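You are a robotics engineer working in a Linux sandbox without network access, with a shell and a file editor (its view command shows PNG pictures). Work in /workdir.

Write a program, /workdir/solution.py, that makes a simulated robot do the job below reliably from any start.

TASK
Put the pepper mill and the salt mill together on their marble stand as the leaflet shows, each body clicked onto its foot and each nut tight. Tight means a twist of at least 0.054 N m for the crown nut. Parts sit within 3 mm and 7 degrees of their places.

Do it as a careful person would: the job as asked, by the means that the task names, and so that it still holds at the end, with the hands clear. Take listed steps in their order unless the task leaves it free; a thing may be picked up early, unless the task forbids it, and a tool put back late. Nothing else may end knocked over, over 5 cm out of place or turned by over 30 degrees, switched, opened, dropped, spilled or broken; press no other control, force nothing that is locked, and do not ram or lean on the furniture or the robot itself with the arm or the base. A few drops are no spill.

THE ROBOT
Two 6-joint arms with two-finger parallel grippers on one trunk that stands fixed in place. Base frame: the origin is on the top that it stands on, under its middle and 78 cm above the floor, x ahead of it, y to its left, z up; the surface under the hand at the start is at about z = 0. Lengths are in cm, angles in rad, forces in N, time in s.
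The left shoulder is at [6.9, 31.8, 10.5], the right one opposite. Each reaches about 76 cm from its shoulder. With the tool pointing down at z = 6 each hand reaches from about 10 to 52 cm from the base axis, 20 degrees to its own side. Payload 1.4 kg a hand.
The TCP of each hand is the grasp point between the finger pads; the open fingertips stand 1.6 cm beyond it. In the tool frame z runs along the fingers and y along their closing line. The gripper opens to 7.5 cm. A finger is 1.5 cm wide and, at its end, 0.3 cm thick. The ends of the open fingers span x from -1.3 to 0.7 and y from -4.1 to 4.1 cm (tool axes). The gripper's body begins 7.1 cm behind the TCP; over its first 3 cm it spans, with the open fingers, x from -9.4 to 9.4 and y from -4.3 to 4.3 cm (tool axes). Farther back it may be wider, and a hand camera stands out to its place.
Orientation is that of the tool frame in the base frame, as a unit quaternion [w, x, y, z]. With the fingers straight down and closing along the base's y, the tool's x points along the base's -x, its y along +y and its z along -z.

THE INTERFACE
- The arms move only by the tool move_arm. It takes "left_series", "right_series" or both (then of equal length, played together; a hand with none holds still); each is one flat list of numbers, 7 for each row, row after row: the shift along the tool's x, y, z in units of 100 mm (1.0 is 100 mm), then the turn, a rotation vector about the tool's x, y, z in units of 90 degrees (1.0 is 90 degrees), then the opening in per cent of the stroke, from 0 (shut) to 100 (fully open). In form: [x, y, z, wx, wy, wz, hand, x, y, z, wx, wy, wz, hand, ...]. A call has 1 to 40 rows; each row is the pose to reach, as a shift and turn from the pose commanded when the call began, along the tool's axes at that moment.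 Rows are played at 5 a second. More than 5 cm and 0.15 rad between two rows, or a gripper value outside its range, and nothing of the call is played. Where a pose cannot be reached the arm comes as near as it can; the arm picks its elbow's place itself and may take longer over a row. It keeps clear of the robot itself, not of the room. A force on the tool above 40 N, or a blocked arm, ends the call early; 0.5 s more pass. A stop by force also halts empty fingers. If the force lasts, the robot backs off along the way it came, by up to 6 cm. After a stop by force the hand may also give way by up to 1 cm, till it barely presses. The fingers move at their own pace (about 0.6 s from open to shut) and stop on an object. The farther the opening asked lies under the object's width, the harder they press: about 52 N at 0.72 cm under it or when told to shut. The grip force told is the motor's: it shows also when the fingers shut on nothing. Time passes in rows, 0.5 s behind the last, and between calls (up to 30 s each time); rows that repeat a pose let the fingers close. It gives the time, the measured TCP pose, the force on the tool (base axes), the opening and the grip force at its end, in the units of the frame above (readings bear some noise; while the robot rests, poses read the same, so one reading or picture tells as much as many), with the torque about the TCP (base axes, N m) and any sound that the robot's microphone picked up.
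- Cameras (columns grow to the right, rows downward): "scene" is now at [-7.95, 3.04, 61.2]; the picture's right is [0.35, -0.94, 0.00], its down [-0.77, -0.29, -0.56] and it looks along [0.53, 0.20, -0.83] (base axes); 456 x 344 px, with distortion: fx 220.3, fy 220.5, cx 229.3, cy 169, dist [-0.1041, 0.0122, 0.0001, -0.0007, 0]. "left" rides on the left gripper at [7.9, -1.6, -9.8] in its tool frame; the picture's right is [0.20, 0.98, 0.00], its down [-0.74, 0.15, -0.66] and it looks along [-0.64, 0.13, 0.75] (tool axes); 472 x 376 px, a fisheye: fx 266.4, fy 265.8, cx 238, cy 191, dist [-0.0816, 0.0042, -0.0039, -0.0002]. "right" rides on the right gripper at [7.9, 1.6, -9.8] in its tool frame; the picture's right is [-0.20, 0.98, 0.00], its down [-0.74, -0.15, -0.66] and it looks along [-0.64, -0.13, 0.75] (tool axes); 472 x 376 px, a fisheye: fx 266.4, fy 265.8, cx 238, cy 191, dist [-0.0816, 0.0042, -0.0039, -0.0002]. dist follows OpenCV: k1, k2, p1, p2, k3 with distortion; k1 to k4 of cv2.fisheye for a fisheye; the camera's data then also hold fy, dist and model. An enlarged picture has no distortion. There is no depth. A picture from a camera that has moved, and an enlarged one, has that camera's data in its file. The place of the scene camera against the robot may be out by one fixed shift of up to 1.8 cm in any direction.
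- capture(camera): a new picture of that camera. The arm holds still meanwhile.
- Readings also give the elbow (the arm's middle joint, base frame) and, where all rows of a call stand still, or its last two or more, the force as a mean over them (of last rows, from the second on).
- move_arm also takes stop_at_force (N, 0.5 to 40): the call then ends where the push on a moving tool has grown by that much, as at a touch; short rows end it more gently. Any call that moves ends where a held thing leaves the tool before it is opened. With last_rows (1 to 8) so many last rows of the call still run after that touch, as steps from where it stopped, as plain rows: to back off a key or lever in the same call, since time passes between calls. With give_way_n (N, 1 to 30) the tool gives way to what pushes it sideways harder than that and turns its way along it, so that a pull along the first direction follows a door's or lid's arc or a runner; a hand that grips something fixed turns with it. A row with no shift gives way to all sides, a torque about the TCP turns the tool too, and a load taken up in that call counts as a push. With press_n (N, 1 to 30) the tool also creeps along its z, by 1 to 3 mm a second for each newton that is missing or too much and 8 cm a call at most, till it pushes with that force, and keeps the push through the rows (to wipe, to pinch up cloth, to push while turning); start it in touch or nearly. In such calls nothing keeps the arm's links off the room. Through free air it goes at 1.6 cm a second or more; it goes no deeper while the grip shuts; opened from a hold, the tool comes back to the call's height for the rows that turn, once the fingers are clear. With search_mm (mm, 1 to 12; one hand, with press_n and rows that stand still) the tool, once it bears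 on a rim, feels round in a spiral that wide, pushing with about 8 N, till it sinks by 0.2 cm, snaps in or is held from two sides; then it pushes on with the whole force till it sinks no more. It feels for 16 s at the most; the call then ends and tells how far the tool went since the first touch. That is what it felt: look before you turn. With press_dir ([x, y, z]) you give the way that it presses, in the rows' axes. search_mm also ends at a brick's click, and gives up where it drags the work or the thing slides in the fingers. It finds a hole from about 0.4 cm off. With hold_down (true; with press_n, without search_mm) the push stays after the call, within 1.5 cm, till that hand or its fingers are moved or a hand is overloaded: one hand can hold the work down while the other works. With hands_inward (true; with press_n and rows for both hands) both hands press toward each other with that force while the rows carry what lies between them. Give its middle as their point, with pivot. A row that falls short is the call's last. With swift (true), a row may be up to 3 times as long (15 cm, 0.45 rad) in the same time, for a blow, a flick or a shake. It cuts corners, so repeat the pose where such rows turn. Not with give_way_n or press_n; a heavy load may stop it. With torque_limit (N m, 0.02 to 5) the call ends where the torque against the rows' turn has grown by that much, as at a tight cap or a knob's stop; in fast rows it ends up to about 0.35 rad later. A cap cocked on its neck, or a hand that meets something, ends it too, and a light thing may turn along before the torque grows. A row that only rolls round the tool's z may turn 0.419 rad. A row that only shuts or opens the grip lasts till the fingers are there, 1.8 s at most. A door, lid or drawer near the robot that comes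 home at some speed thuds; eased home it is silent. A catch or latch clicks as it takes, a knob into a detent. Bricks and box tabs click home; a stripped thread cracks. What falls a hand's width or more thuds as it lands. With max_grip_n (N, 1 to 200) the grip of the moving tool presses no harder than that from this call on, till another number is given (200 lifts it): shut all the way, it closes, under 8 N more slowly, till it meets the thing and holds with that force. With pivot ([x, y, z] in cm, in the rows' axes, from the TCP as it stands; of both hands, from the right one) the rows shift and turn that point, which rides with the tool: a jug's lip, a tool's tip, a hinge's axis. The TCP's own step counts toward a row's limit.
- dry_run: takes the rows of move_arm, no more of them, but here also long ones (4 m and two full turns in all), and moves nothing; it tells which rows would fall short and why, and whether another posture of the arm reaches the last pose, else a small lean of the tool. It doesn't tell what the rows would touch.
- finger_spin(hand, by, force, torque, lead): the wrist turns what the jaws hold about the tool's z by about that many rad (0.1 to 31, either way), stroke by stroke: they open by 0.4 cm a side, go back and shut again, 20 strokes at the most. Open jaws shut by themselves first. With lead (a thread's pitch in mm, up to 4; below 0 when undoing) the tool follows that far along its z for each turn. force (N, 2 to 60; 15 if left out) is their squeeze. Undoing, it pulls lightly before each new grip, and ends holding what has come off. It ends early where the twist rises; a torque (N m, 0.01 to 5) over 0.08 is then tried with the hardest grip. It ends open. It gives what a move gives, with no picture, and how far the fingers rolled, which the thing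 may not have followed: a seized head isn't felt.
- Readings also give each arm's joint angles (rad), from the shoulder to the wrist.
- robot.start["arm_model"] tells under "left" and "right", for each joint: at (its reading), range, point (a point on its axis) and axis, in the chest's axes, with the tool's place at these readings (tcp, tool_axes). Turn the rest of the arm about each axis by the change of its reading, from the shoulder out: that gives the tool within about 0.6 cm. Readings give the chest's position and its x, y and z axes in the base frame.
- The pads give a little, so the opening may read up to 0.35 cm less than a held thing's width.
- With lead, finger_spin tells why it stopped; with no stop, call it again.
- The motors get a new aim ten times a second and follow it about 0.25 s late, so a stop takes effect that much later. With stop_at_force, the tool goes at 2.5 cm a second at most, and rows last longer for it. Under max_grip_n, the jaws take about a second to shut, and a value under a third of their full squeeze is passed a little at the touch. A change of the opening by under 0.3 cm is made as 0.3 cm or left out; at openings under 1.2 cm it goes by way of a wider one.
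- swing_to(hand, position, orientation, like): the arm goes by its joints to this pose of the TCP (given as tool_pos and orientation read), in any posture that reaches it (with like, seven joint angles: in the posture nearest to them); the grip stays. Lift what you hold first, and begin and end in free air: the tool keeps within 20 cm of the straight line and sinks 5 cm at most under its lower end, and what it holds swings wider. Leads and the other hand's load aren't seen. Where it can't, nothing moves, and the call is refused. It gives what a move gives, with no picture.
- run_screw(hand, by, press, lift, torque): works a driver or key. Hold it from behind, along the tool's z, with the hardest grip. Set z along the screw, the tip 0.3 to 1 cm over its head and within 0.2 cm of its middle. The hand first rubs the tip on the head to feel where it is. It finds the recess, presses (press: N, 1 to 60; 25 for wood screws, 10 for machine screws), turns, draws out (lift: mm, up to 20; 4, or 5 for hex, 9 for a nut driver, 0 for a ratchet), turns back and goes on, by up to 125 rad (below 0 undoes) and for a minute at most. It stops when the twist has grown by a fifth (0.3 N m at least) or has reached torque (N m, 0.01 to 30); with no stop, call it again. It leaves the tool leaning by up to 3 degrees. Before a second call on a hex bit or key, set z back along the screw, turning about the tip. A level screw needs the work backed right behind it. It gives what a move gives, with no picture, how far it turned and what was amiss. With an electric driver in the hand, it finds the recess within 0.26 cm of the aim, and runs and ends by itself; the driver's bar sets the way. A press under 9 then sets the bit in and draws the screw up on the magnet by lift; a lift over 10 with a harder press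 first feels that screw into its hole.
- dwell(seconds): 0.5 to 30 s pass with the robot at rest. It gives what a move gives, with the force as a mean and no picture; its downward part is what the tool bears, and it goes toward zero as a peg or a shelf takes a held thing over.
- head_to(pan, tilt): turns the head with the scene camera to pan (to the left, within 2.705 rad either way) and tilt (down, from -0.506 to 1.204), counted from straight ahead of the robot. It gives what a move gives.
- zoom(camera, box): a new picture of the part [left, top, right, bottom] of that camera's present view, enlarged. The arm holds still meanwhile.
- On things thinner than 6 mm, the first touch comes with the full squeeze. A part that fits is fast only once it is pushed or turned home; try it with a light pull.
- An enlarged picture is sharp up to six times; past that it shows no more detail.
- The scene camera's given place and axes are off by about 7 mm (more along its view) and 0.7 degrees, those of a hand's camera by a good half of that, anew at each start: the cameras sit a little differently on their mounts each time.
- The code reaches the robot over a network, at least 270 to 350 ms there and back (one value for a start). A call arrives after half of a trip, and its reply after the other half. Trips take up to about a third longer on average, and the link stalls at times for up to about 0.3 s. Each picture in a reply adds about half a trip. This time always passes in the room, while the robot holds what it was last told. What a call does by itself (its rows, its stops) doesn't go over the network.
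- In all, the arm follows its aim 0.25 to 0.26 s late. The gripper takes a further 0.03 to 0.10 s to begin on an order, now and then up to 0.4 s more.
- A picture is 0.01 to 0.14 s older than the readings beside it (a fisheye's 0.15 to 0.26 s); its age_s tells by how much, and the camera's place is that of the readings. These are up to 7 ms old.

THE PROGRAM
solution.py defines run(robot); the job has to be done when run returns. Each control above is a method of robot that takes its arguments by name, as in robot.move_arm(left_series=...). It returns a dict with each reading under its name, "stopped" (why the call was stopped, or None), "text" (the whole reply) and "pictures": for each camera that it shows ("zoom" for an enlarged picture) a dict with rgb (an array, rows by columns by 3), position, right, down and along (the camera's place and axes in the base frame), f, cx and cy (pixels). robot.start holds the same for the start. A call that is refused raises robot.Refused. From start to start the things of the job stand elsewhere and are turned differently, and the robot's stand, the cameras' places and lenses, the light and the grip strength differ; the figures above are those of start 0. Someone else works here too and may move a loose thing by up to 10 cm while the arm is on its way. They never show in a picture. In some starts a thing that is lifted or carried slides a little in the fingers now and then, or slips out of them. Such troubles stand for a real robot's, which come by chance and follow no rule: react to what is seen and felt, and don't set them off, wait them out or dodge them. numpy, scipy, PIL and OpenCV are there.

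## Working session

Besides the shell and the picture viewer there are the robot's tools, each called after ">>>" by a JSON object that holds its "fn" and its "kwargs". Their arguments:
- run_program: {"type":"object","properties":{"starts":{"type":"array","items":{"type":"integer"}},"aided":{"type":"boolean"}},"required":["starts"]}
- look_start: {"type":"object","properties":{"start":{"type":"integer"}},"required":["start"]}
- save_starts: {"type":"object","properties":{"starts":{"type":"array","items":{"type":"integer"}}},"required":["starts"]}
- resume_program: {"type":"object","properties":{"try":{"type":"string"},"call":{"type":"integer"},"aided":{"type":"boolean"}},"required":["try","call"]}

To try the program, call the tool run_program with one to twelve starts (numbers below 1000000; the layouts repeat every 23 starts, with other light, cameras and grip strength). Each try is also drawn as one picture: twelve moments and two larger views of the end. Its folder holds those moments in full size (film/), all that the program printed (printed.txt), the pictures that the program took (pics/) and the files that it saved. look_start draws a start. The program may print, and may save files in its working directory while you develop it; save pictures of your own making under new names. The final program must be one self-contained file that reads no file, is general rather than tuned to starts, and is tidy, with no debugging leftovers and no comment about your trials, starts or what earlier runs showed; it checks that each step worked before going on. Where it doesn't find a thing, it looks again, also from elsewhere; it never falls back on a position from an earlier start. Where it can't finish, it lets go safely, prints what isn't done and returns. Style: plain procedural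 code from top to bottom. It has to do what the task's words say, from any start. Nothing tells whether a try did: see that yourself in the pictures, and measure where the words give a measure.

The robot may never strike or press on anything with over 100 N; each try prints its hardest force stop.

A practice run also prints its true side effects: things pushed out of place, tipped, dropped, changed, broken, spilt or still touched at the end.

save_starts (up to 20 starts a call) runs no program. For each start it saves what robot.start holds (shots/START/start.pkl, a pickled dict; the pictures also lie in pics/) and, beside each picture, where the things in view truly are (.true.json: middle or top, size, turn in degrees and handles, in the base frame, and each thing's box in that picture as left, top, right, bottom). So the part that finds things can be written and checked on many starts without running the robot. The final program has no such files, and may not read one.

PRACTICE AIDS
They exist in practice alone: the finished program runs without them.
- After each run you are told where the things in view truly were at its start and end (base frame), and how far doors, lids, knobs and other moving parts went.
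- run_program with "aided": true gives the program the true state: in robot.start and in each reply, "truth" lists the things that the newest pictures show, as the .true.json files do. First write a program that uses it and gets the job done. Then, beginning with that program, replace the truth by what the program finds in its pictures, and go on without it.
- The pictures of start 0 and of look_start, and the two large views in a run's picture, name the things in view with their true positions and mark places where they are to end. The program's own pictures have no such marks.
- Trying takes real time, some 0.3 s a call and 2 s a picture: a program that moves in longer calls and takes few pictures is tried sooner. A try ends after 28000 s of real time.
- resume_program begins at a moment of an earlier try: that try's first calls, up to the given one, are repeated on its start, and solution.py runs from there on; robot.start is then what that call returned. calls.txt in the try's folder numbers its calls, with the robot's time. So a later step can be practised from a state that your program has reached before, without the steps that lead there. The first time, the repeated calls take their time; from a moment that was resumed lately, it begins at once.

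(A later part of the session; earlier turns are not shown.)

```bash
cd /workdir; cat src/3_sight.py src/4_survey.py
```

```text
# ---------------------------------------------------------------- pictures

def camera_of(picture):
    image = np.sqrt(picture['rgb'].astype(np.float32) / 255 + 0.02)
    return SimpleNamespace(
        pos=np.array(picture['position'], float),
        R=squared_up(np.c_[picture['right'], picture['down'], picture['along']]),
        focal=np.array([picture['f'], picture.get('fy', picture['f'])]),
        centre=np.array([picture['cx'], picture['cy']]), size=np.array(image.shape[1::-1]),
        model=picture.get('model'), dist=picture.get('dist'),
        rgb=picture['rgb'], image=cv2.GaussianBlur(image, (0, 0), 0.7), fields={}, blinds=[])


def project(cam, X):
    v = (X - cam.pos) @ cam.R
    xy = v[..., :2] / np.maximum(v[..., 2:], 1e-3)
    if cam.model:
        r = np.linalg.norm(xy, axis=-1, keepdims=True) + 1e-9
        bent = np.arctan(r) if cam.model == 'fisheye' else r
        xy = xy * bent / r * (1 + cam.dist[0] * bent ** 2 + cam.dist[1] * bent ** 4)
    return xy * cam.focal + cam.centre


def in_frame(cam, pixels, border=3):
    return ((pixels > border) & (pixels < cam.size - 1 - border)).all(-1)


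def ray_axes(cam, point):
    """The camera's axes, turned to look straight at a point."""
    return swing(cam.R[:, 2], unit(point - cam.pos)) @ cam.R


def hand_camera_pose(q=None, errors=None):
    P, R = tool_pose(q, errors)
    return P + R @ S.mount.pos, R @ S.mount.R


def blinds_for(camera):
    """Half-spaces, in a camera's frame, of the convex pieces of the arm that hide things from it."""
    lens, (P, R) = S.lens[camera], tool_pose()
    pieces = [piece @ R.T + P for piece in hand_pieces(S.width)]
    if camera == 'left':
        pieces = pieces[:5]
    else:
        joints, cube = chain(S.q)[2][1:], box(*[(-3.2, 3.2)] * 3)
        pieces += [np.vstack([a + cube, b + cube]) for a, b in zip(joints, joints[1:])]
    return [half_spaces((piece - lens.pos) @ lens.R) for piece in pieces]


def look(points, margin, camera='left'):
    """An enlarged picture that shows these points with a margin (cm) round them."""
    lens = S.lens[camera]
    if camera == 'left':
        lens.pos, lens.R = hand_camera_pose()
    points = np.atleast_2d(points)
    pixels = project(lens, points)
    border = margin * lens.focal[0] / np.linalg.norm(points - lens.pos, axis=1)[:, None]
    low, high = (pixels - border).min(0), (pixels + border).max(0)
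    shape = lens.size if camera == 'scene' else np.full(2, lens.size[1])
    half = shape / 2 * np.clip(((high - low) / shape).max(), 1 / 6.5, 0.99)
    middle = np.clip((low + high) / 2, half, lens.size - half)
    reply = S.robot.zoom(camera=camera, box=[int(v) for v in np.r_[middle - half, middle + half]])
    cam = camera_of(reply['pictures']['zoom'])
    cam.pos, cam.R, cam.blinds = lens.pos.copy(), lens.R.copy(), blinds_for(camera)
    return cam


def sample(image, pixels):
    pixels = pixels.astype(np.float32)
    return cv2.remap(image, pixels[..., 0], pixels[..., 1], cv2.INTER_LINEAR, borderMode=cv2.BORDER_REPLICATE)


# ---------------------------------------------------------------- outlines

def line(a, b, step):
    """Points along a straight edge, each with its direction and how far it may be smoothed."""
    a, b = np.array(a, float), np.array(b, float)
    count = int(np.ceil(np.linalg.norm(b - a) / step))
    u = (np.arange(count)[:, None] + 0.5) / count
    return np.c_[a + u * (b - a), np.tile(unit(b - a), (count, 1)), np.full(count, 0.26)]


def arc(r, z, angle):
    """Edge points on a level circle round the axis."""
    c, s = np.cos(angle), np.sin(angle)
    return np.c_[r * c, r * s, z + 0 * c, -s, c, 0 * c, 0 * c]


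def turned_outline(profile, eye, step):
    """Silhouette and sharp rims of a turned part, in its own frame."""
    far, bearing = np.hypot(eye[0], eye[1]), np.arctan2(eye[1], eye[0])
    sides = np.roll(profile, -1, 0) - profile
    normals = unit(np.c_[sides[:, 1], -sides[:, 0]])
    edges = []
    for i, (r, z) in enumerate(profile):
        count = int(2 * np.pi * r / step)
        angle = (np.arange(count) + 0.5) * 2 * np.pi / max(count, 1)
        before, after = (n[0] * (far * np.cos(angle) - r) + n[1] * (eye[2] - z) > 0 for n in normals[[i - 1, i]])
        sharp = normals[i - 1] @ normals[i] < 0.6
        edges.append(arc(r, z, angle[(before ^ after) | (before & after & sharp)] + bearing))
        if normals[i, 0] > 0.01:
            grazing = (r - normals[i, 1] * (eye[2] - z) / normals[i, 0]) / far
            if abs(grazing) < 1:
                r1, z1 = profile[i] + sides[i]
                for a in bearing + np.arccos(grazing) * np.array([1, -1]):
                    c, s = np.cos(a), np.sin(a)
                    edges.append(line((r * c, r * s, z), (r1 * c, r1 * s, z1), step))
    return np.vstack(edges)


def spring_outline(eye, step, coils, held):
    """A spring's edges. With coils, also their run over its near side and, marked -1, their absence below it.

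    The upper end of a held spring is left out, for it is easily mistaken for a coil.
    """
    edges = turned_outline(PROFILE['spring'], eye, 0.08 if coils else step)
    if not coils:
        return edges[edges[:, 2] < (2.5 if held else 3)]
    angle = np.arctan2(eye[1], eye[0]) + np.linspace(-1.15, 1.15, 7)
    runs = [arc(radius('spring'), z, angle) for z in np.linspace(0.05, height('spring') - 0.05, 24)]
    gaps = [arc(radius('spring'), z, angle) - np.eye(7)[6] for z in np.linspace(-0.1, -0.3, 6)]
    return np.vstack([edges] + runs + gaps)


def stand_outline(eye, step):
    (hx, hy), (lx, ly), edges = STAND_HALF, LABEL_HALF, []
    for side, y in zip((1, -1), SEAT_Y.values()):
        z = -STAND_THICK * (side * eye[0] > hx)
        edges.append(line((side * hx, -hy, z), (side * hx, hy, z), step))
        z = -STAND_THICK * (side * eye[1] > hy)
        edges.append(line((-hx, side * hy, z), (hx, side * hy, z), step))
        for k in (1, -1):
            edges.append(line((LABEL_X + k * lx, y - ly + .5, 0), (LABEL_X + k * lx, y + ly - .5, 0), step))
            edges.append(line((LABEL_X - .2, y + k * ly, 0), (LABEL_X + .2, y + k * ly, 0), step))
        angle = np.arange(0, 2 * np.pi, step / radius('rim'))
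        near = np.cos(angle) * eye[0] + np.sin(angle) * (eye[1] - y) > 0
        for r, raised in ((PROFILE['rim'][0, 0], near), (radius('rim'), ~near)):
            edges.append(arc(r, height('rim') * raised, angle) + y * np.eye(7)[1])
    return np.vstack(edges)


def fingers_outline(width, eye, step):
    edges = []
    for side in (1, -1):
        corners = finger_corners(width, side)
        for level, (a, b) in enumerate(zip(corners[:-2], corners[1:-1])):
            normals = np.cross(np.roll(a, -1, 0) - a, b - a)
            normals *= np.sign(((a - a.mean(0)) * normals).sum(1))[:, None]
            facing = ((eye - a) * normals).sum(1) > 0
            edges += [line(a[k], b[k], step) for k in range(4) if facing[k] != facing[k - 1]]
            edges += [line(a[k], a[(k + 1) % 4], step / 2) for k in range(4) if facing[k] and level == 0]
    return np.vstack(edges)


def hidden_by_turned(part, X, eye):
    """Which points a turned part hides from the eye."""
    start, way = (X - part.pos) @ part.R, unit(eye - X) @ part.R
    a = PROFILE[part.kind] - [0.015, 0]
    side = np.roll(a, -1, 0) - a
    rise = np.where(np.abs(side[:, 1]) < 1e-3, 1e-3, side[:, 1])
    slope = side[:, 0] / rise
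    r0, dr = a[:, 0] + slope * (start[:, 2:] - a[:, 1]), slope * way[:, 2:]
    A = (way[:, :2] ** 2).sum(1, keepdims=True) - dr ** 2
    B = (way[:, :2] * start[:, :2]).sum(1, keepdims=True) - r0 * dr
    disc = B ** 2 - A * ((start[:, :2] ** 2).sum(1, keepdims=True) - r0 ** 2)
    hidden = np.zeros(len(X), bool)
    for sign in (1, -1):
        t = (-B + sign * np.sqrt(np.maximum(disc, 0))) / (A + 1e-12)
        u = (start[:, 2:] + t * way[:, 2:] - a[:, 1]) / rise
        hidden |= ((disc > 0) & (t > 0.08) & (u >= 0) & (u <= 1)).any(1)
    return hidden


def hidden_by_hand(cam, X):
    V, hidden = (X - cam.pos) @ cam.R, np.zeros(len(X), bool)
    for planes in cam.blinds:
        away = V @ planes[:, :3].T
        t = -planes[:, 3] / (away + 1e-12)
        hidden |= np.where(away < 0, t, 0).max(1).clip(0) < np.where(away >= 0, t, 1).min(1).clip(None, 1)
    return hidden


def outline(cam, item, others=(), spacing=4.0, clipped=True, coils=False):
    """Rows of (point, direction, smoothing length) for the edges of a thing that the camera sees."""
    eye = (cam.pos - item.pos) @ item.R
    step = spacing * np.linalg.norm(eye) / cam.focal[0]
    if item.kind == 'stand':
        edges = stand_outline(eye, step)
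    elif item.kind == 'fingers':
        edges = fingers_outline(item.width, eye, step)
    elif item.kind == 'spring':
        edges = spring_outline(eye, step, coils, getattr(item, 'held', False))
    else:
        edges = turned_outline(PROFILE[item.kind], eye, step)
    edges = np.c_[edges[:, :3] @ item.R.T + item.pos, edges[:, 3:6] @ item.R.T, edges[:, 6]]
    if clipped:
        edges = edges[in_frame(cam, project(cam, edges[:, :3]))]
        if item.kind != 'fingers':
            edges = edges[~hidden_by_hand(cam, edges[:, :3])]
    sight = unit(on_axis(item, 1) - cam.pos)
    for other in [item] + [o for o in others if o is not item]:
        if other.kind in PROFILE and (item.kind == 'stand' or np.linalg.norm(
                np.cross(on_axis(other, height(other.kind) / 2) - cam.pos, sight)) < 5 + height(other.kind) + (
                height(item.kind) if item.kind in PROFILE else 0)):
            edges = edges[~hidden_by_turned(other, edges[:, :3], cam.pos)]
    return edges


def in_picture(cam, edges):
    """Pixels of edge points and the unit normals of the edges there."""
    pixels = project(cam, edges[:, :3])
    along = unit(project(cam, edges[:, :3] + 0.01 * edges[:, 3:6]) - pixels)
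    return pixels, np.c_[-along[:, 1], along[:, 0]]


# ---------------------------------------------------------------- matching

def edge_field(cam, blur):
    """Direction of the edges at this scale as a doubled angle, fading out where they are faint."""
    blur = 1.4 ** np.round(np.log(max(blur, 1.0)) / np.log(1.4))
    if blur not in cam.fields:
        soft = cv2.GaussianBlur(cam.image, (0, 0), blur) * (blur * 2.5 / 8)
        gx, gy = cv2.Sobel(soft, -1, 1, 0), cv2.Sobel(soft, -1, 0, 1)
        xx, xy, yy = (gx * gx).sum(2), (gx * gy).sum(2), (gy * gy).sum(2)
        cam.fields[blur] = (np.dstack([xx - yy, 2 * xy]) / (xx + yy + 0.05 ** 2)[..., None]).astype(np.float32)
    return cam.fields[blur]


def match(cam, edges, shifts, grain):
    """How well the edges agree with the picture for each shift; grain is the shifts' spacing."""
    if len(edges) < 8:
        return np.zeros(len(shifts))
    edges = edges[np.linspace(0, len(edges) - 1, min(len(edges), 160)).astype(int)]
    nx, ny = in_picture(cam, edges)[1].T
    field = edge_field(cam, 0.4 * grain * cam.focal[0] / np.linalg.norm(edges[:, :3].mean(0) - cam.pos))
    pixels = project(cam, edges[None, :, :3] + shifts[:, None])
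    found = sample(field, pixels)
    agree = np.maximum(found[..., 0] * (nx * nx - ny * ny) + found[..., 1] * 2 * nx * ny, 0) ** 2
    return (agree * in_frame(cam, pixels) * np.where(edges[:, 6] < 0, -1, 1)).mean(1)


def grid(reach, grain, depth=0.0, layer=1.0):
    """Points of a level grid, or of several such layers."""
    u, w = (np.arange(-round(span / step), round(span / step) + 1) * step
            for span, step in ((reach, grain), (depth, layer)))
    return np.stack(np.meshgrid(u, u, w), -1).reshape(-1, 3)


def best_shift(cams, items, others, reach, axes, depth=0.0):
    """The shift at which the items' outlines match best, and how well they do.

    It is sought within `reach` along the first two axes and within `depth` along the third.
    """
    others = items + [o for o in others if not any(o is item for item in items)]
    outlines = [np.vstack([outline(cam, item, others, 2.5, coils=True) for item in items]) for cam in cams]
    weights = np.array([min(len(edges), 60) for edges in outlines]) + 1e-6
    shift, grain, layer = np.zeros(3), max(reach / 12, 0.05), max(depth / 6, 0.1)
    for steps in (grid(reach, grain, depth, layer), grid(1.4 * grain, grain / 3, min(depth, 2 * layer), layer / 3)):
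        shifts = shift + steps
        scores = weights @ [match(cam, edges, shifts @ axes.T, grain) for cam, edges in zip(cams, outlines)]
        scores *= 1 - 0.1 * ((shifts / [reach, reach, depth + 1e-6]) ** 2).sum(1)
        shift, grain = shifts[scores.argmax()], grain / 3
    return axes @ shift, scores.max() / weights.sum()


def snap(cams, item, others, reach, axes=np.eye(3), depth=0.0):
    shift, score = best_shift(cams, [item], others, reach, axes, depth)
    item.pos = item.pos + shift
    return score


def nearest_edges(cam, edges, width):
    """For each edge point: the offset along its normal to a strong edge near by, and its strength."""
    pixels, normals = in_picture(cam, edges)
    span = np.maximum(3, edges[:, 6] * cam.focal[0] / np.linalg.norm(edges[:, :3] - cam.pos, axis=1))
    along = normals[:, ::-1] * [1, -1] * span[:, None]
    steps = np.arange(-width - 1, width + 1.01, 0.5)
    across = pixels[:, None] + steps[:, None] * normals[:, None]
    strip = sum(sample(cam.image, across + k * along[:, None]) for k in np.arange(-3, 4) / 7) / 7
    slope = np.linalg.norm(strip[:, 2:] - strip[:, :-2], axis=2)
    left, middle, right = slope[:, :-2], slope[:, 1:-1], slope[:, 2:]
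    merit = ((middle > left) & (middle >= right)) * np.minimum(middle, 0.1) * np.exp(-1.4 * (steps[2:-2] / width) ** 2)
    best = np.arange(len(edges)), merit.argmax(1)
    curve = np.minimum(left[best] - 2 * middle[best] + right[best], -1e-6)
    offset = steps[2:-2][best[1]] + np.clip(0.25 * (left[best] - right[best]) / curve, -0.5, 0.5)
    return normals, offset, np.clip(middle[best] / 0.03, 0, 1) * (merit[best] > 0)


def slack(movers, about, shift=0.0, turn=0.0, axes=np.eye(3)):
    """How far things or cameras may be, together, from their supposed pose: along and about the axes."""
    basis = np.zeros((6, 6))
    basis[:3, :3], basis[3:, 3:] = axes * shift, axes * turn
    return movers, np.array(about), basis


def refine(cams, items, slacks, others=(), widths=(0.25, 0.15, 0.1, 0.05, 0.03)):
    """Move what has slack until the outlines of the items lie on picture edges, sought within the widths.

    Each item gets `support`, the share of its outline that is confirmed. Returns the first slack's covariance.
    """
    others = list(items) + [o for o in others if not any(o is item for item in items)]
    spent = np.zeros(6 * len(slacks))
    for reach in widths:
        found = [np.zeros((0, len(spent) + 4))]
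        for cam in cams:
            width = np.clip(reach * cam.focal[0] / np.linalg.norm(items[0].pos - cam.pos), 2.5, 14)
            for number, item in enumerate(items):
                edges = outline(cam, item, others, 4.0 if cam is cams[0] else 2.0)
                if not len(edges):
                    continue
                normals, offset, strength = nearest_edges(cam, edges, width)
                X = edges[:, :3]
                pull = np.stack([((project(cam, X + 1e-3 * e) - project(cam, X)) * normals).sum(1) / 1e-3
                                 for e in np.eye(3)], 1)
                found.append(np.column_stack(
                    [sum((mover is item) - (mover is cam) for mover in movers)
                     * np.c_[pull, np.cross(X - about, pull)] @ basis for movers, about, basis in slacks]
                    + [offset, strength, np.tile([max(0.8, 0.35 * width), number], (len(X), 1))]))
        found, change = np.vstack(found), np.zeros(len(spent))
        J, (offset, strength, scale, owner) = found[:, :-4], found[:, -4:].T
        for _ in range(8):
            weight = strength / (1 + ((offset - J @ change) / scale) ** 2) ** 2 / (3 * scale) ** 2
            information = J.T @ (J * weight[:, None]) + np.eye(len(spent))
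            change = np.linalg.solve(information, J.T @ (weight * offset) - spent)
        spent += change
        for (movers, about, basis), amounts in zip(slacks, change.reshape(-1, 6)):
            shift, turn = (basis @ amounts)[:3], rot((basis @ amounts)[3:])
            for mover in movers:
                mover.pos, mover.R = about + turn @ (mover.pos - about) + shift, turn @ mover.R
    confirmed = strength * (np.abs(offset - J @ change) < 1.8 * scale)
    for number, item in enumerate(items):
        item.support = confirmed[owner == number].sum() / max((owner == number).sum(), 20)
    basis = slacks[0][2]
    return basis @ np.linalg.inv(information)[:6, :6] @ basis.T


# ---------------------------------------------------------------- calibration

WIDE = (0.8, 0.65, 0.5, 0.4, 0.27, 0.2, 0.13)


def bearing(point):
    out = point - S.arm.points[0]
    return np.arctan2(out[1], out[0])


def lookout(heading, distance=17, z=25, tilt=27 * DEG):
    """A pose above everything on the table, looking outward from the arm's base."""
    base = S.arm.points[0]
    return (np.array([base[0] + distance * np.cos(heading), base[1] + distance * np.sin(heading), z]),
            tool_axes(heading, tilt))


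def rise_from_start():
    """Go straight up, then draw the hand in and to the left, out of the scene camera's view."""
    reset_aim()
    P, R = tool_pose()
    heading = bearing(P)
    move((P + UP * max(0, 14.5 - P[2]), R), (np.r_[P[:2], 25], tool_axes(heading, 30 * DEG)), lookout(heading))
    glide(*lookout(60 * DEG))


def calibrate_mount():
    """Find where the hand camera sits, from the outline of the open fingers."""
    for _ in range(3):
        P, R = tool_pose()
        cam = look(P + np.array([(0, -4.2, 1), (0, 4.2, 1), (-2, 0, -3)]) @ R.T, 1.5)
        fingers = thing('fingers', P, R, width=S.width)
        for reach, depth in ((1.4, 1.6), (0.3, 0.6)):
            snap([cam], fingers, (), reach, ray_axes(cam, P), depth)
        refine([cam], [fingers], [slack([fingers], P, 0.5)])
        S.mount.pos = S.mount.pos - R.T @ (fingers.pos - P)
        if fingers.support > 0.62:
            return
        glide(*lookout(bearing(P) - 25 * DEG))
    raise Trouble('the fingers were not seen clearly')


def stand_pattern(grain):
    """The stand from above with some board round it, as logarithms of red/green and green/blue."""
    x, y = np.meshgrid(*[np.arange(-half - 1.4, half + 1.41, grain / 4) for half in STAND_HALF], indexing='ij')
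    pattern = np.tile(np.float32([.15, .65]), x.shape + (1,))
    pattern[(np.abs(x) < STAND_HALF[0]) & (np.abs(y) < STAND_HALF[1])] = .05, .1
    for mill, colour in (('pepper', (.55, .35)), ('salt', (-.9, -.15))):
        aside = np.abs(y - SEAT_Y[mill])
        label = (np.abs(x - LABEL_X) < LABEL_HALF[0]) & (aside < LABEL_HALF[1])
        pattern[label | (np.abs(np.hypot(x, aside) - 2.77) < 0.2)] = colour
    return cv2.resize(pattern, None, fx=0.25, fy=0.25, interpolation=cv2.INTER_AREA)


def stand_guesses(cam, middle, grain=0.4):
    """For each turn of the stand, the place where its colours match best; the likeliest first."""
    colours = np.log(cam.rgb.astype(np.float32) + 15)
    colours, pattern = colours[..., :2] - colours[..., 1:], stand_pattern(grain)
    u = np.arange(-52, 52, grain)
    plane, guesses = np.stack(np.meshgrid(u, u, [0], indexing='ij'), -1)[:, :, 0], []
    for yaw in np.arange(0, 360, 6) * DEG:
        places = middle + plane @ rot(UP * yaw).T
        pixels = project(cam, places)
        above = sample(colours, pixels) * in_frame(cam, pixels)[..., None]
        scores = cv2.matchTemplate(above, pattern, cv2.TM_CCOEFF_NORMED)
        corner = np.unravel_index(scores.argmax(), scores.shape)
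        guesses.append((scores.max(), thing('stand', places[tuple(corner + np.array(pattern.shape[:2]) // 2)],
                                            rot(UP * yaw))))
    return sorted(guesses, key=lambda guess: -guess[0])


def find_stand():
    """Search the scene camera's view for the stand. Returns it and a close picture of it."""
    lens = S.lens['scene']
    z = BLOCK_THICK + STAND_THICK
    ahead = lens.pos + lens.R[:, 2] * (z - lens.pos[2]) / lens.R[2, 2]
    for heading in (None, 100 * DEG, -20 * DEG):
        if heading:
            glide(*lookout(heading))
        for _, stand in stand_guesses(look(ahead, 42, 'scene'), ahead)[:2]:
            close = look(stand.pos, 10.5, 'scene')
            snap([close], stand, things(), 1.5)
            refine([close], [stand], [slack([stand], stand.pos, 1.0, [.01, .01, .1])], things(), WIDE)
            if stand.support > 0.55:
                pos = close.pos + (stand.pos - close.pos) * (z - close.pos[2]) / (stand.pos - close.pos)[2]
                return thing('stand', pos, rot(UP * yaw_of(stand))), close
    raise Trouble('the marble stand was not found')


def sight_stand(reach):
    """Measure the hand camera's pose against the stand and refit the arm's errors to all such sights."""
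    corners = S.stand.pos + np.array([(x, y, 0) for x in (-4.6, 4.6) for y in (-9, 9)]) @ S.stand.R.T
    cam = look(corners, 0.7 + reach)
    best = None
    for yaw in np.array([0, -4, 4, -8, 8][:5 if reach > 2 else 1]) * DEG:
        stand = thing('stand', S.stand.pos, rot(UP * yaw) @ S.stand.R)
        snap([cam], stand, (), reach)
        spread = refine([cam], [stand], [slack([stand], stand.pos, reach, 0.03 * reach)], (), WIDE)
        if best is None or stand.support > best[0].support:
            best = stand, spread
        if stand.support > 0.75:
            break
    stand, spread = best
    if stand.support < 0.55:
        return
    doubt = spread + np.diag([.04] * 3 + [.002] * 3) ** 2
    S.sights.append((S.q, (stand.pos - cam.pos) @ cam.R, cam.R.T @ stand.R, np.linalg.inv(np.linalg.cholesky(doubt))))
    fit_errors()


def fit_errors():
    def misses(x):
        errors, pos, R = x[:-4] * ERROR_SPREAD, x[-4:-1], rot(UP * x[-1])
        out = [x[:-4], [(pos[2] - BLOCK_THICK - STAND_THICK) / 0.5]]
        for q, seen_pos, seen_R, whiten in S.sights:
            eye, axes = hand_camera_pose(q, errors)
            out.append(whiten @ np.r_[eye + axes @ seen_pos - pos, rotvec(axes @ seen_R @ R.T)])
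        return np.concatenate(out)

    x = np.r_[S.errors / ERROR_SPREAD, S.stand.pos, yaw_of(S.stand)]
    miss = misses(x)
    J = np.array([(misses(x + 1e-3 * e) - miss) / 1e-3 for e in np.eye(len(x))]).T
    for step in range(8):
        weight = 1 / np.sqrt(1 + (miss / 2) ** 2 * (step > 1))
        x = x - np.linalg.solve(J.T @ (J * weight[:, None]), J.T @ (weight * miss))
        miss = misses(x)
    S.errors, S.stand.pos, S.stand.R = x[:-4] * ERROR_SPREAD, x[-4:-1], rot(UP * x[-1])


def calibrate_arm():
    """Look at the stand from several postures, the low ones last."""
    S.sights = []
    for turn, side, back, z, tilt in ((0, 0, 13, 25, 27), (40, 0, 6, 22, 30), (0, 8, 9, 23, 38), (-40, 0, 6, 22, 30),
                                      (0, -7, 9, 22, 20), (25, 0, 7, 14, 8), (-20, 0, 6, 14, 38), (0, 0, 3, 22, 22)):
        heading = bearing(S.stand.pos)
        P = S.stand.pos + rot(UP * (heading + turn * DEG)) @ [-back, side, 0]
        move((np.r_[P[:2], z], tool_axes(heading + turn * DEG, tilt * DEG)))
        sight_stand(4.0 if len(S.sights) < 1 else 2.0 if len(S.sights) < 3 else 1.2)
    if len(S.sights) < 5:
        raise Trouble('the stand was not seen well enough to calibrate the arm')


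def calibrate_scene(cam, seen):
    """Correct the scene camera's pose by a picture in which the stand, now known, was seen elsewhere."""
    turn = S.stand.R @ seen.R.T
    cam.pos, cam.R = S.stand.pos + turn @ (cam.pos - seen.pos), turn @ cam.R
    refine([cam], [S.stand], [slack([cam], S.stand.pos, 1.0, 0.014)], (), WIDE)
    S.lens['scene'].pos, S.lens['scene'].R = cam.pos, cam.R


def get_ready(robot):
    S.robot, S.parts, S.holders, S.held = robot, {}, [], None
    learn_arm(robot.start)
    S.lens = {camera: camera_of(robot.start['pictures'][camera]) for camera in ('left', 'scene')}
    P, R = chain(S.q)[:2]
    S.mount = thing('mount', (S.lens['left'].pos - P) @ R, R.T @ S.lens['left'].R)
    rise_from_start()
    calibrate_mount()
    seen, picture = find_stand()
    S.stand = copy(seen)
    glide(*lookout(30 * DEG))
    calibrate_arm()
    calibrate_scene(picture, seen)
```

```bash
cd /workdir; cat src/5_parts.py src/6_moves.py
```

```text
# ---------------------------------------------------------------- finding the parts

def colours_at(cam, X, others):
    """Logarithms of red/green, green/blue and blue at those of the points that the camera sees."""
    X = X[in_frame(cam, project(cam, X)) & ~hidden_by_hand(cam, X)]
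    for other in others:
        X = X[~hidden_by_turned(other, X, cam.pos)]
    if not len(X):
        return np.zeros((0, 3))
    r, g, b = np.log(sample(cam.rgb, project(cam, X)[None])[0] + 8.0).T
    return np.c_[r - g, g - b, b]


def circle(part, r, h, count=24):
    angle = np.arange(count) * 2 * np.pi / count
    return on_axis(part, h) + r * np.c_[np.cos(angle), np.sin(angle)] @ part.R[:, :2].T


def appearance(cams, part, others):
    """How much of the ground round a part is board, and the part's colour against that ground."""
    ground, colours = [], []
    r, h = {'shaft': (0.6, 2.2), 'ring': (1.45, 1.9)}.get(part.kind, (0.7 * radius(part.kind), 0.6 * height(part.kind)))
    for cam in cams:
        around = colours_at(cam, circle(part, footprint(part.kind) + 0.6, 0), others + [part])
        on_board = (np.abs(around[:, :2] - S.board_colour) < [0.14, 0.22]).all(1)
        own = colours_at(cam, circle(part, r, h), others)
        ground += list(on_board)
        if len(own) > 8 and on_board.sum() > 2:
            colours.append(np.median(own, axis=0) - np.median(around[on_board], axis=0))
    return (np.mean(ground), np.median(colours, axis=0)) if colours else (0.0, np.zeros(3))


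def mills_for(kind, colour):
    """The mills that a part of this colour may belong to."""
    wood = ['salt'] if colour[0] < -0.4 else ['pepper'] if colour[0] > 0.17 and colour[1] > 0.05 else []
    if kind in WOODEN:
        return wood
    if wood or colour[1] > (0.08 if kind == 'ring' else -0.08):
        return []
    if kind in ('ring', 'shaft'):
        return ['salt' if colour[2] > 0.2 else 'pepper']
    return list(MILLS)


def footprint(kind):
    return radius('holder' if kind == 'shaft' else kind)


def with_holder(part):
    """A part on the board together with what it stands in."""
    if part.kind != 'shaft':
        return [part]
    return [part, thing('holder', np.r_[on_axis(part, 1.2)[:2], board_z()])]


def seen_score(cams, part, others, shifts, grain):
    """Match of a part's outline in all pictures that show it, for each shift."""
    total, views = np.zeros(len(shifts)), 0.6
    centres = on_axis(part, min(height(part.kind) / 2, 2)) + shifts
    for cam in cams:
        seen = in_frame(cam, project(cam, centres), 8) & ~hidden_by_hand(cam, centres)
        for other in others:
            seen &= ~hidden_by_turned(other, centres, cam.pos)
        if seen.any():
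            edges = np.vstack([outline(cam, piece, with_holder(part), 3, False) for piece in with_holder(part)])
            edges = edges[edges[:, 2] < board_z() + 5] if part.kind == 'shaft' else edges
            total = total + seen * match(cam, edges, shifts, grain)
            views = views + seen
    return total / views


def has_room(pos, kind, others):
    on_stand = np.abs((pos - S.stand.pos) @ S.stand.R)[..., :2] < np.add(STAND_HALF, footprint(kind) - 0.6)
    free = ~on_stand.all(-1)
    for other in others:
        free = free & (flat_distance(pos, other.pos) > footprint(kind) + footprint(other.kind) - 0.6)
    return free


def candidates(cams, kind, others):
    """Places on the board that look like this kind of part, the likeliest first."""
    grain = 0.2 if radius(kind) < 1.2 else 0.3
    shifts, found = grid(3, grain), []
    for tile in np.r_[S.stand.pos[:2], board_z()] + grid(42, 6):
        if 12 < flat_distance(tile, S.arm.points[0]) < 54:
            scores = seen_score(cams, thing(kind, tile), [], shifts, grain) * has_room(tile + shifts, kind, others)
            for _ in range(3):
                best = scores.argmax()
                found.append((scores[best], tile + shifts[best]))
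                scores[flat_distance(shifts, shifts[best]) < 1.5] = 0
    parts = []
    for score, pos in sorted(found, key=lambda f: -f[0]):
        if score < 0.12 or len(parts) > 9:
            break
        part = thing(kind, pos)
        ground, part.colour = appearance(cams, part, others)
        if ground > 0.45 and mills_for(kind, part.colour):
            shifts = grid(0.6, 0.1)
            scores = seen_score(cams, part, others, shifts, 0.15)
            part.pos, part.score = pos + shifts[scores.argmax()], scores.max() * min(1, ground / 0.7)
            parts.append(part)
    return sorted(parts, key=lambda p: -p.score)


def find_lean(cams, shaft, others, reach):
    """Turn a shaft about its lower end to where its rod is seen."""
    leans, pivot = grid(reach, reach / 14), on_axis(shaft, 1.0)
    scores = np.zeros(len(leans))
    for cam in cams:
        edges = outline(cam, shaft, others, 2)
        for h in np.arange(4, 14, 1.5):
            piece = edges[np.abs((edges[:, :3] - shaft.pos) @ shaft.R[:, 2] - h) < 0.75]
            scores += match(cam, piece, leans * (h - 1), max(0.08, reach / 14 * h))
    best = leans[(scores * (1 - 0.1 * (leans ** 2).sum(1) / reach ** 2)).argmax()]
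    shaft.R = swing(shaft.R[:, 2], unit(shaft.R[:, 2] + best)) @ shaft.R
    shaft.pos = pivot - shaft.R[:, 2]


def study_shaft(shaft):
    """Look at a shaft from two sides, since it may lean in its holder."""
    holder, cams = shaft.holder, []
    for turn in np.array([-30, 30]) * np.sign(bearing(shaft.pos) - bearing(tool_pose()[0])) * DEG:
        heading = bearing(shaft.pos) + turn
        glide(*raised(shaft.pos + rot(UP * heading) @ [-9, 0, 0], tool_axes(heading, 23 * DEG), 23))
        cam = look([shaft.pos, on_axis(shaft, 14)], 3.5)
        cam.pos = cam.pos - best_shift([cam], [holder, thing('cone', shaft.pos)], things(shaft), 1.8, cam.R)[0]
        cams.append(cam)
    find_lean(cams, shaft, things(), 0.28)
    refine(cams, [shaft, holder], [slack([shaft], on_axis(shaft, 1), 0.05, [.05, .05, 0]),
                                   *[slack([cam], shaft.pos, 0.2) for cam in cams]], things(), WIDE[3:])


def things(but=None):
    """Everything that stands on the board or the stand."""
    return [t for t in [*S.parts.values(), *S.holders] if t is not but and t is not S.held]


def follow_stand():
    """If the stand is no longer where it was, find it again."""
    cam, stand = look(S.stand.pos, 10.5, 'scene'), copy(S.stand)
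    refine([cam], [stand], [slack([stand], stand.pos, 0.1)], things())
    if stand.support < 0.4:
        S.stand = find_stand()[0]
        for part in S.parts.values():
            suppose_at(part, LEVEL[part.kind])


def survey(attempt):
    """Look over the whole board, from other places at each attempt, and find the parts that are still loose."""
    S.parts = {key: part for key, part in S.parts.items() if part.fitted}
    S.holders = [part.holder for part in S.parts.values() if part.kind == 'shaft']
    cams = []
    for turn in np.arange(-48, 61, 18) + (0, 9, -5, 4)[attempt]:
        glide(*lookout(bearing(S.stand.pos) + turn * DEG, 16, 22.5, 21 * DEG))
        eye, axes = hand_camera_pose()
        cams.append(look(eye + axes @ [0, -4, 30], 15))
    if attempt:
        follow_stand()
    before = S.stand.pos + box((-6, -7, -8), range(-8, 9), [-STAND_THICK]) @ S.stand.R.T
    S.board_colour = np.median(np.vstack([colours_at(cam, before, things()) for cam in cams]), axis=0)[:2]
    for kind in ('body', 'foot', 'head', 'ring', 'shaft', 'spring', 'nut'):
        if all((mill, kind) in S.parts for mill in MILLS):
            continue
        for part in candidates(cams, kind, things()):
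            mills = [mill for mill in mills_for(kind, part.colour) if (mill, kind) not in S.parts]
            if mills and has_room(part.pos, kind, things()):
                part.mill, part.fitted = mills[0], False
                S.parts[part.mill, kind] = part
                if kind == 'shaft':
                    part.holder = with_holder(part)[1]
                    S.holders.append(part.holder)
    S.area = half_spaces(np.array([t.pos[:2] for t in things()] + [S.stand.pos[:2] + k for k in np.eye(2)]))
    for shaft in [part for part in S.parts.values() if part.kind == 'shaft' and not part.fitted]:
        study_shaft(shaft)


# ---------------------------------------------------------------- moving among the parts

def surface(part):
    """Points on a turned part, about 0.8 cm apart."""
    profile = PROFILE[part.kind]
    section = np.vstack([np.linspace(a, b, int(np.linalg.norm(b - a) / 0.8) + 1, endpoint=False)
                         for a, b in zip(profile, np.roll(profile, -1, 0))])
    return np.vstack([circle(part, r, h, int(8 * r) + 3) for r, h in section])


def obstacles(*but):
    top = S.stand.pos + box(np.linspace(-4.6, 4.6, 10), np.linspace(-9, 9, 19), [0]) @ S.stand.R.T
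    return np.vstack([top] + [surface(t) for t in things() if not any(t is b for b in but)])


def clearance(poses, opening, cloud, held=None):
    """Least distance of the hand and what it holds from the cloud of points and from the board."""
    pieces = hand_pieces(opening)
    rear = np.vstack(pieces[4:])
    if held is not None:
        inside = thing(held.kind, *held.hold)
        pieces.append(np.vstack([circle(inside, radius(held.kind), h, 10) for h in (0, height(held.kind))]))
    pieces, gap = [half_spaces(piece) for piece in pieces], np.inf
    for P, R in poses:
        X = (cloud[flat_distance(cloud, P) < 20] - P) @ R
        gap = min([gap, (rear @ R[2]).min() + P[2] - board_z()]
                  + [(X @ planes[:, :3].T + planes[:, 3]).max(1).min(initial=np.inf) for planes in pieces])
    return gap


def raised(P, R, z):
    """The pose lifted to at least z, and leaning outward as far as the arm needs to reach it."""
    if z <= P[2]:
        return P, R
    P, turn = np.r_[P[:2], z], rotvec(tool_axes(bearing(P), 54 * DEG) @ R.T)
    for share in np.linspace(0, 1, 11):
        if joint_room(posture_for(P, rot(turn * share) @ R)) > 0.04:
            return P, rot(turn * share) @ R
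    raise Trouble('a pose is out of reach')


def travel(P, R, opening=None):
    """Go up, across and down to a pose, at the lowest height that clears everything."""
    S.drift = np.zeros(3)
    ends, cloud, best = [S.q, reachable_posture(P, R)], obstacles(), (-np.inf, None)
    opening = S.opening if opening is None else opening
    width = S.width if S.held else max(opening, S.width)
    needed = min(1.8, clearance([tool_pose(q) for q in ends], width, cloud, S.held) - 0.1)
    for z in np.arange(max(tool_pose()[0][2], P[2]), 33, 1.5):
        try:
            rise, fall = ([q] + postures_along(q, [raised(*tool_pose(q), z)], 3.2) for q in ends)
        except Trouble:
            continue
        postures = rise[1:] + postures_between(rise[-1], fall[-1]) + fall[-2::-1]
        gap = clearance([tool_pose(q) for q in postures], width, cloud, S.held)
        best = max(best, (gap, postures), key=lambda b: b[0])
        if gap >= needed:
            break
    if best[0] < min(needed, 0.5):
        raise Trouble('there is no free way for the hand')
    play(aims_along(best[1]), [opening] * len(best[1]))


def shoulder_arc(about):
    """How the point `about` (tool frame) moves for each rad of the shoulder."""
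    P, R = chain(S.q)[:2]
    return jacobian(S.q, P + R @ about)[:3, 1]


def miss_below(goal, about):
    """By how much the shoulder's arc would carry the point `about` past the goal."""
    P, R = tool_pose()
    miss, arc = goal - P - R @ about, shoulder_arc(about)
    return (miss - arc * miss[2] / arc[2])[:2]


def trim(goal, about, tolerance):
    """Aim the shoulder's arc at the goal. The wrist is rocked less and less, which overcomes its friction."""
    bias = np.array([-.0035, -.002, 0])
    for _ in range(2):
        miss = miss_below(goal, about)
        P, R = chain(S.q)[:2]
        J, arc = jacobian(S.q, P + R @ about)[:, 3:], shoulder_arc(about)
        A = np.vstack([J[:2] - np.outer(arc[:2] / arc[2], J[2]), 2.5 * J[3:]])
        wrist = S.q[3:] + np.linalg.lstsq(A, np.r_[miss, 0, 0, 0], rcond=None)[0]
        play([np.r_[(S.q - DROOP)[:3], wrist + bias + swing_size * FRICTION[3:]]
              for swing_size in np.repeat([1.4, -1.3, 1.15, -1.0, 0.85, -0.6, 0], 2)[:-1]])
        if np.linalg.norm(miss_below(goal, about)) < tolerance:
            return
        bias += 0.5 * (wrist - S.q[3:])


def dip(depth, about):
    """Lower the hand by the shoulder alone; friction holds the other joints."""
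    turn, rest = -depth / shoulder_arc(about)[2], S.q - DROOP
    count = int(abs(depth) / 0.2) + 2
    play([rest + np.eye(6)[1] * (turn * u + np.sign(turn) * FRICTION[1]) for u in np.linspace(0, 1, count)])


def pushing(force, about):
    """The change of aim that makes the point `about` push with this force (N)."""
    P, R = chain(S.q)[:2]
    return jacobian(S.q, P + R @ about)[:3].T @ force / 100 / STIFFNESS
```

```bash
cd /workdir; cat src/7_pick.py
```

```text
# ---------------------------------------------------------------- picking up

# Height of the fingertips on the part, its width there, opening to come with, squeeze (N), tilts (degrees).
GRIP = {
    'foot': SimpleNamespace(h=0.65, width=5.0, opening=6.8, force=35, tilts=(18, 24, 30)),
    'shaft': SimpleNamespace(h=7.0, width=0.6, opening=4.0, force=25, tilts=(35, 40)),
    'ring': SimpleNamespace(h=1.6, width=3.2, opening=5.0, force=35, tilts=(42, 39)),
    'spring': SimpleNamespace(h=1.6, width=1.16, opening=3.0, force=22, tilts=(36, 40)),
    'body': SimpleNamespace(h=3.4, width=4.5, opening=7.0, force=45, tilts=(32, 36)),
    'head': SimpleNamespace(h=0.8, width=5.05, opening=7.0, force=35, tilts=(25, 30)),
    'nut': SimpleNamespace(h=0.4, width=1.68, opening=3.4, force=25, tilts=(24, 28)),
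}


def grasp_pose(part, heading, tilt):
    R = swing(UP, part.R[:, 2]) @ tool_axes(heading, tilt)
    return on_axis(part, GRIP[part.kind].h) - R @ TIP, R


def hover_pose(part, heading, tilt):
    """Just above the part, or just before a shaft."""
    P, R = grasp_pose(part, heading, tilt)
    if part.kind == 'shaft':
        return P + rot(UP * heading) @ [-3.5, 0, 2.5], R
    return P + UP * (height(part.kind) - GRIP[part.kind].h + 1.3), R


def overhang(P, R):
    """How far the hand stands out over the surroundings, beyond the area of the parts."""
    palm = P + box((-9.5, 1.3), (-5.5, 5.5), [-7]) @ R.T
    return max(0, (palm[:, :2] @ S.area[:, :2].T + S.area[:, 2]).max() - 5)


def share_seen(eye, part, others):
    X = circle(part, radius(part.kind), 0.3, 12)
    return 1 - np.any([X[:, 0] > np.inf] + [hidden_by_turned(other, X, eye) for other in others], axis=0).mean()


def heading_merit(mill, heading):
    """At a mill the hand should point outward, yet crosswise to the scene camera's view."""
    view = unit((seat(mill) - S.lens['scene'].pos) * [1, 1, 0])
    return 2 * min(abs(np.cross(view, rot(UP * heading)[:, 0])[2]), 0.8) - 0.8 * (heading - bearing(seat(mill))) ** 2


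def plan_grasp(part):
    """The heading and tilt with the most room and a free view."""
    grip, cloud, plans = GRIP[part.kind], obstacles(part), []
    for rank, tilt in enumerate(np.array(grip.tilts) * DEG):
        for turn in np.arange(-84, 85, 12) * DEG:
            heading = bearing(part.pos) + turn
            hover, (P, R) = hover_pose(part, heading, tilt), grasp_pose(part, heading, tilt)
            poses = [hover, ((hover[0] + P) / 2, R), (P, R), (P + 3 * UP, R)]
            room = min(joint_room(posture_for(*pose)) for pose in poses)
            if room > 0.04:
                gap = clearance(poses, grip.opening, cloud)
                view = share_seen(hover[0] + R @ S.mount.pos, part, things(part))
                merit = min(gap, 2.2) + 5 * min(room, 0.2) + view - 0.3 * (abs(turn) + rank + overhang(P, R))
                if part.kind == 'shaft':
                    merit += max(heading_merit(part.mill, heading + k) for k in np.arange(-2, 3) * np.pi / 2)
                plans.append((merit - 10 * (gap < 0.2), heading, tilt))
    if not plans or max(plans)[0] < -5:
        raise Trouble(f'there is no room to grip {name(part)}')
    return max(plans)[1:]


def sight_loose(part, reach):
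    """Measure a loose part afresh with the hand camera."""
    cam = look([part.pos, on_axis(part, height(part.kind))], radius(part.kind) + 0.5 + reach)
    if part.kind == 'shaft':
        both = [part, part.holder]
        shift = best_shift([cam], both, things(), reach, np.eye(3), 0.2)[0]
        part.pos, part.holder.pos = part.pos + shift, part.holder.pos + shift
        find_lean([cam], part, things(), 0.04)
        refine([cam], both, [slack([part], on_axis(part, 1), 0.05, [.02, .02, 0]),
                             slack(both, part.pos, [.2, .2, .1])], things())
    else:
        snap([cam], part, things(), reach, depth=0.25)
        refine([cam], [part], [slack([part], part.pos, [.3, .3, .15])], things())
    if part.support < 0.45:
        raise Trouble(f'{name(part)} is not where it was')


def hold(part):
    """Note where the part now sits in the hand."""
    P, R = tool_pose()
    part.hold = (part.pos - P) @ R, R.T @ part.R


def off_middle(part):
    """How far a held part seems to be from the middle of the jaws."""
    return (part.hold[0] + GRIP[part.kind].h * part.hold[1][:, 2])[1]


def gripped(part):
    return 0.6 * GRIP[part.kind].width < S.width < GRIP[part.kind].width + 0.6


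def off_grip(part):
    P, R = tool_pose()
    return on_axis(part, GRIP[part.kind].h) - P - R @ TIP


def grasp(part, heading, tilt, sight):
    """Bring the open fingers round a part, guided by the function `sight`, and shut them."""
    grip = GRIP[part.kind]
    for _ in range(3):
        sight(part, 0.6)
        if np.linalg.norm(off_grip(part)) < 0.45:
            break
        move(grasp_pose(part, heading, tilt))
    if np.linalg.norm(miss_below(on_axis(part, grip.h), TIP)) > 0.14:
        trim(on_axis(part, grip.h), TIP, 0.14)
    if abs(off_grip(part)[2]) > 0.15:
        dip(-off_grip(part)[2], TIP)
    set_jaws(0, max_grip_n=grip.force)
    if not gripped(part):
        raise Trouble(f'{name(part)} was not gripped')
    hold(part)
    part.hold[0][1] -= off_middle(part)
    S.held = part


def pick(part):
    heading, tilt = plan_grasp(part)
    travel(*hover_pose(part, heading, tilt), GRIP[part.kind].opening)
    sight_loose(part, 2.0)
    move(hover_pose(part, heading, tilt), grasp_pose(part, heading, tilt), step=1.5)
    grasp(part, heading, tilt, sight_loose)
    P, R = tool_pose()
    part.home = part.pos, R
    move((P + 3.5 * part.R[:, 2], R), step=1.2)
```

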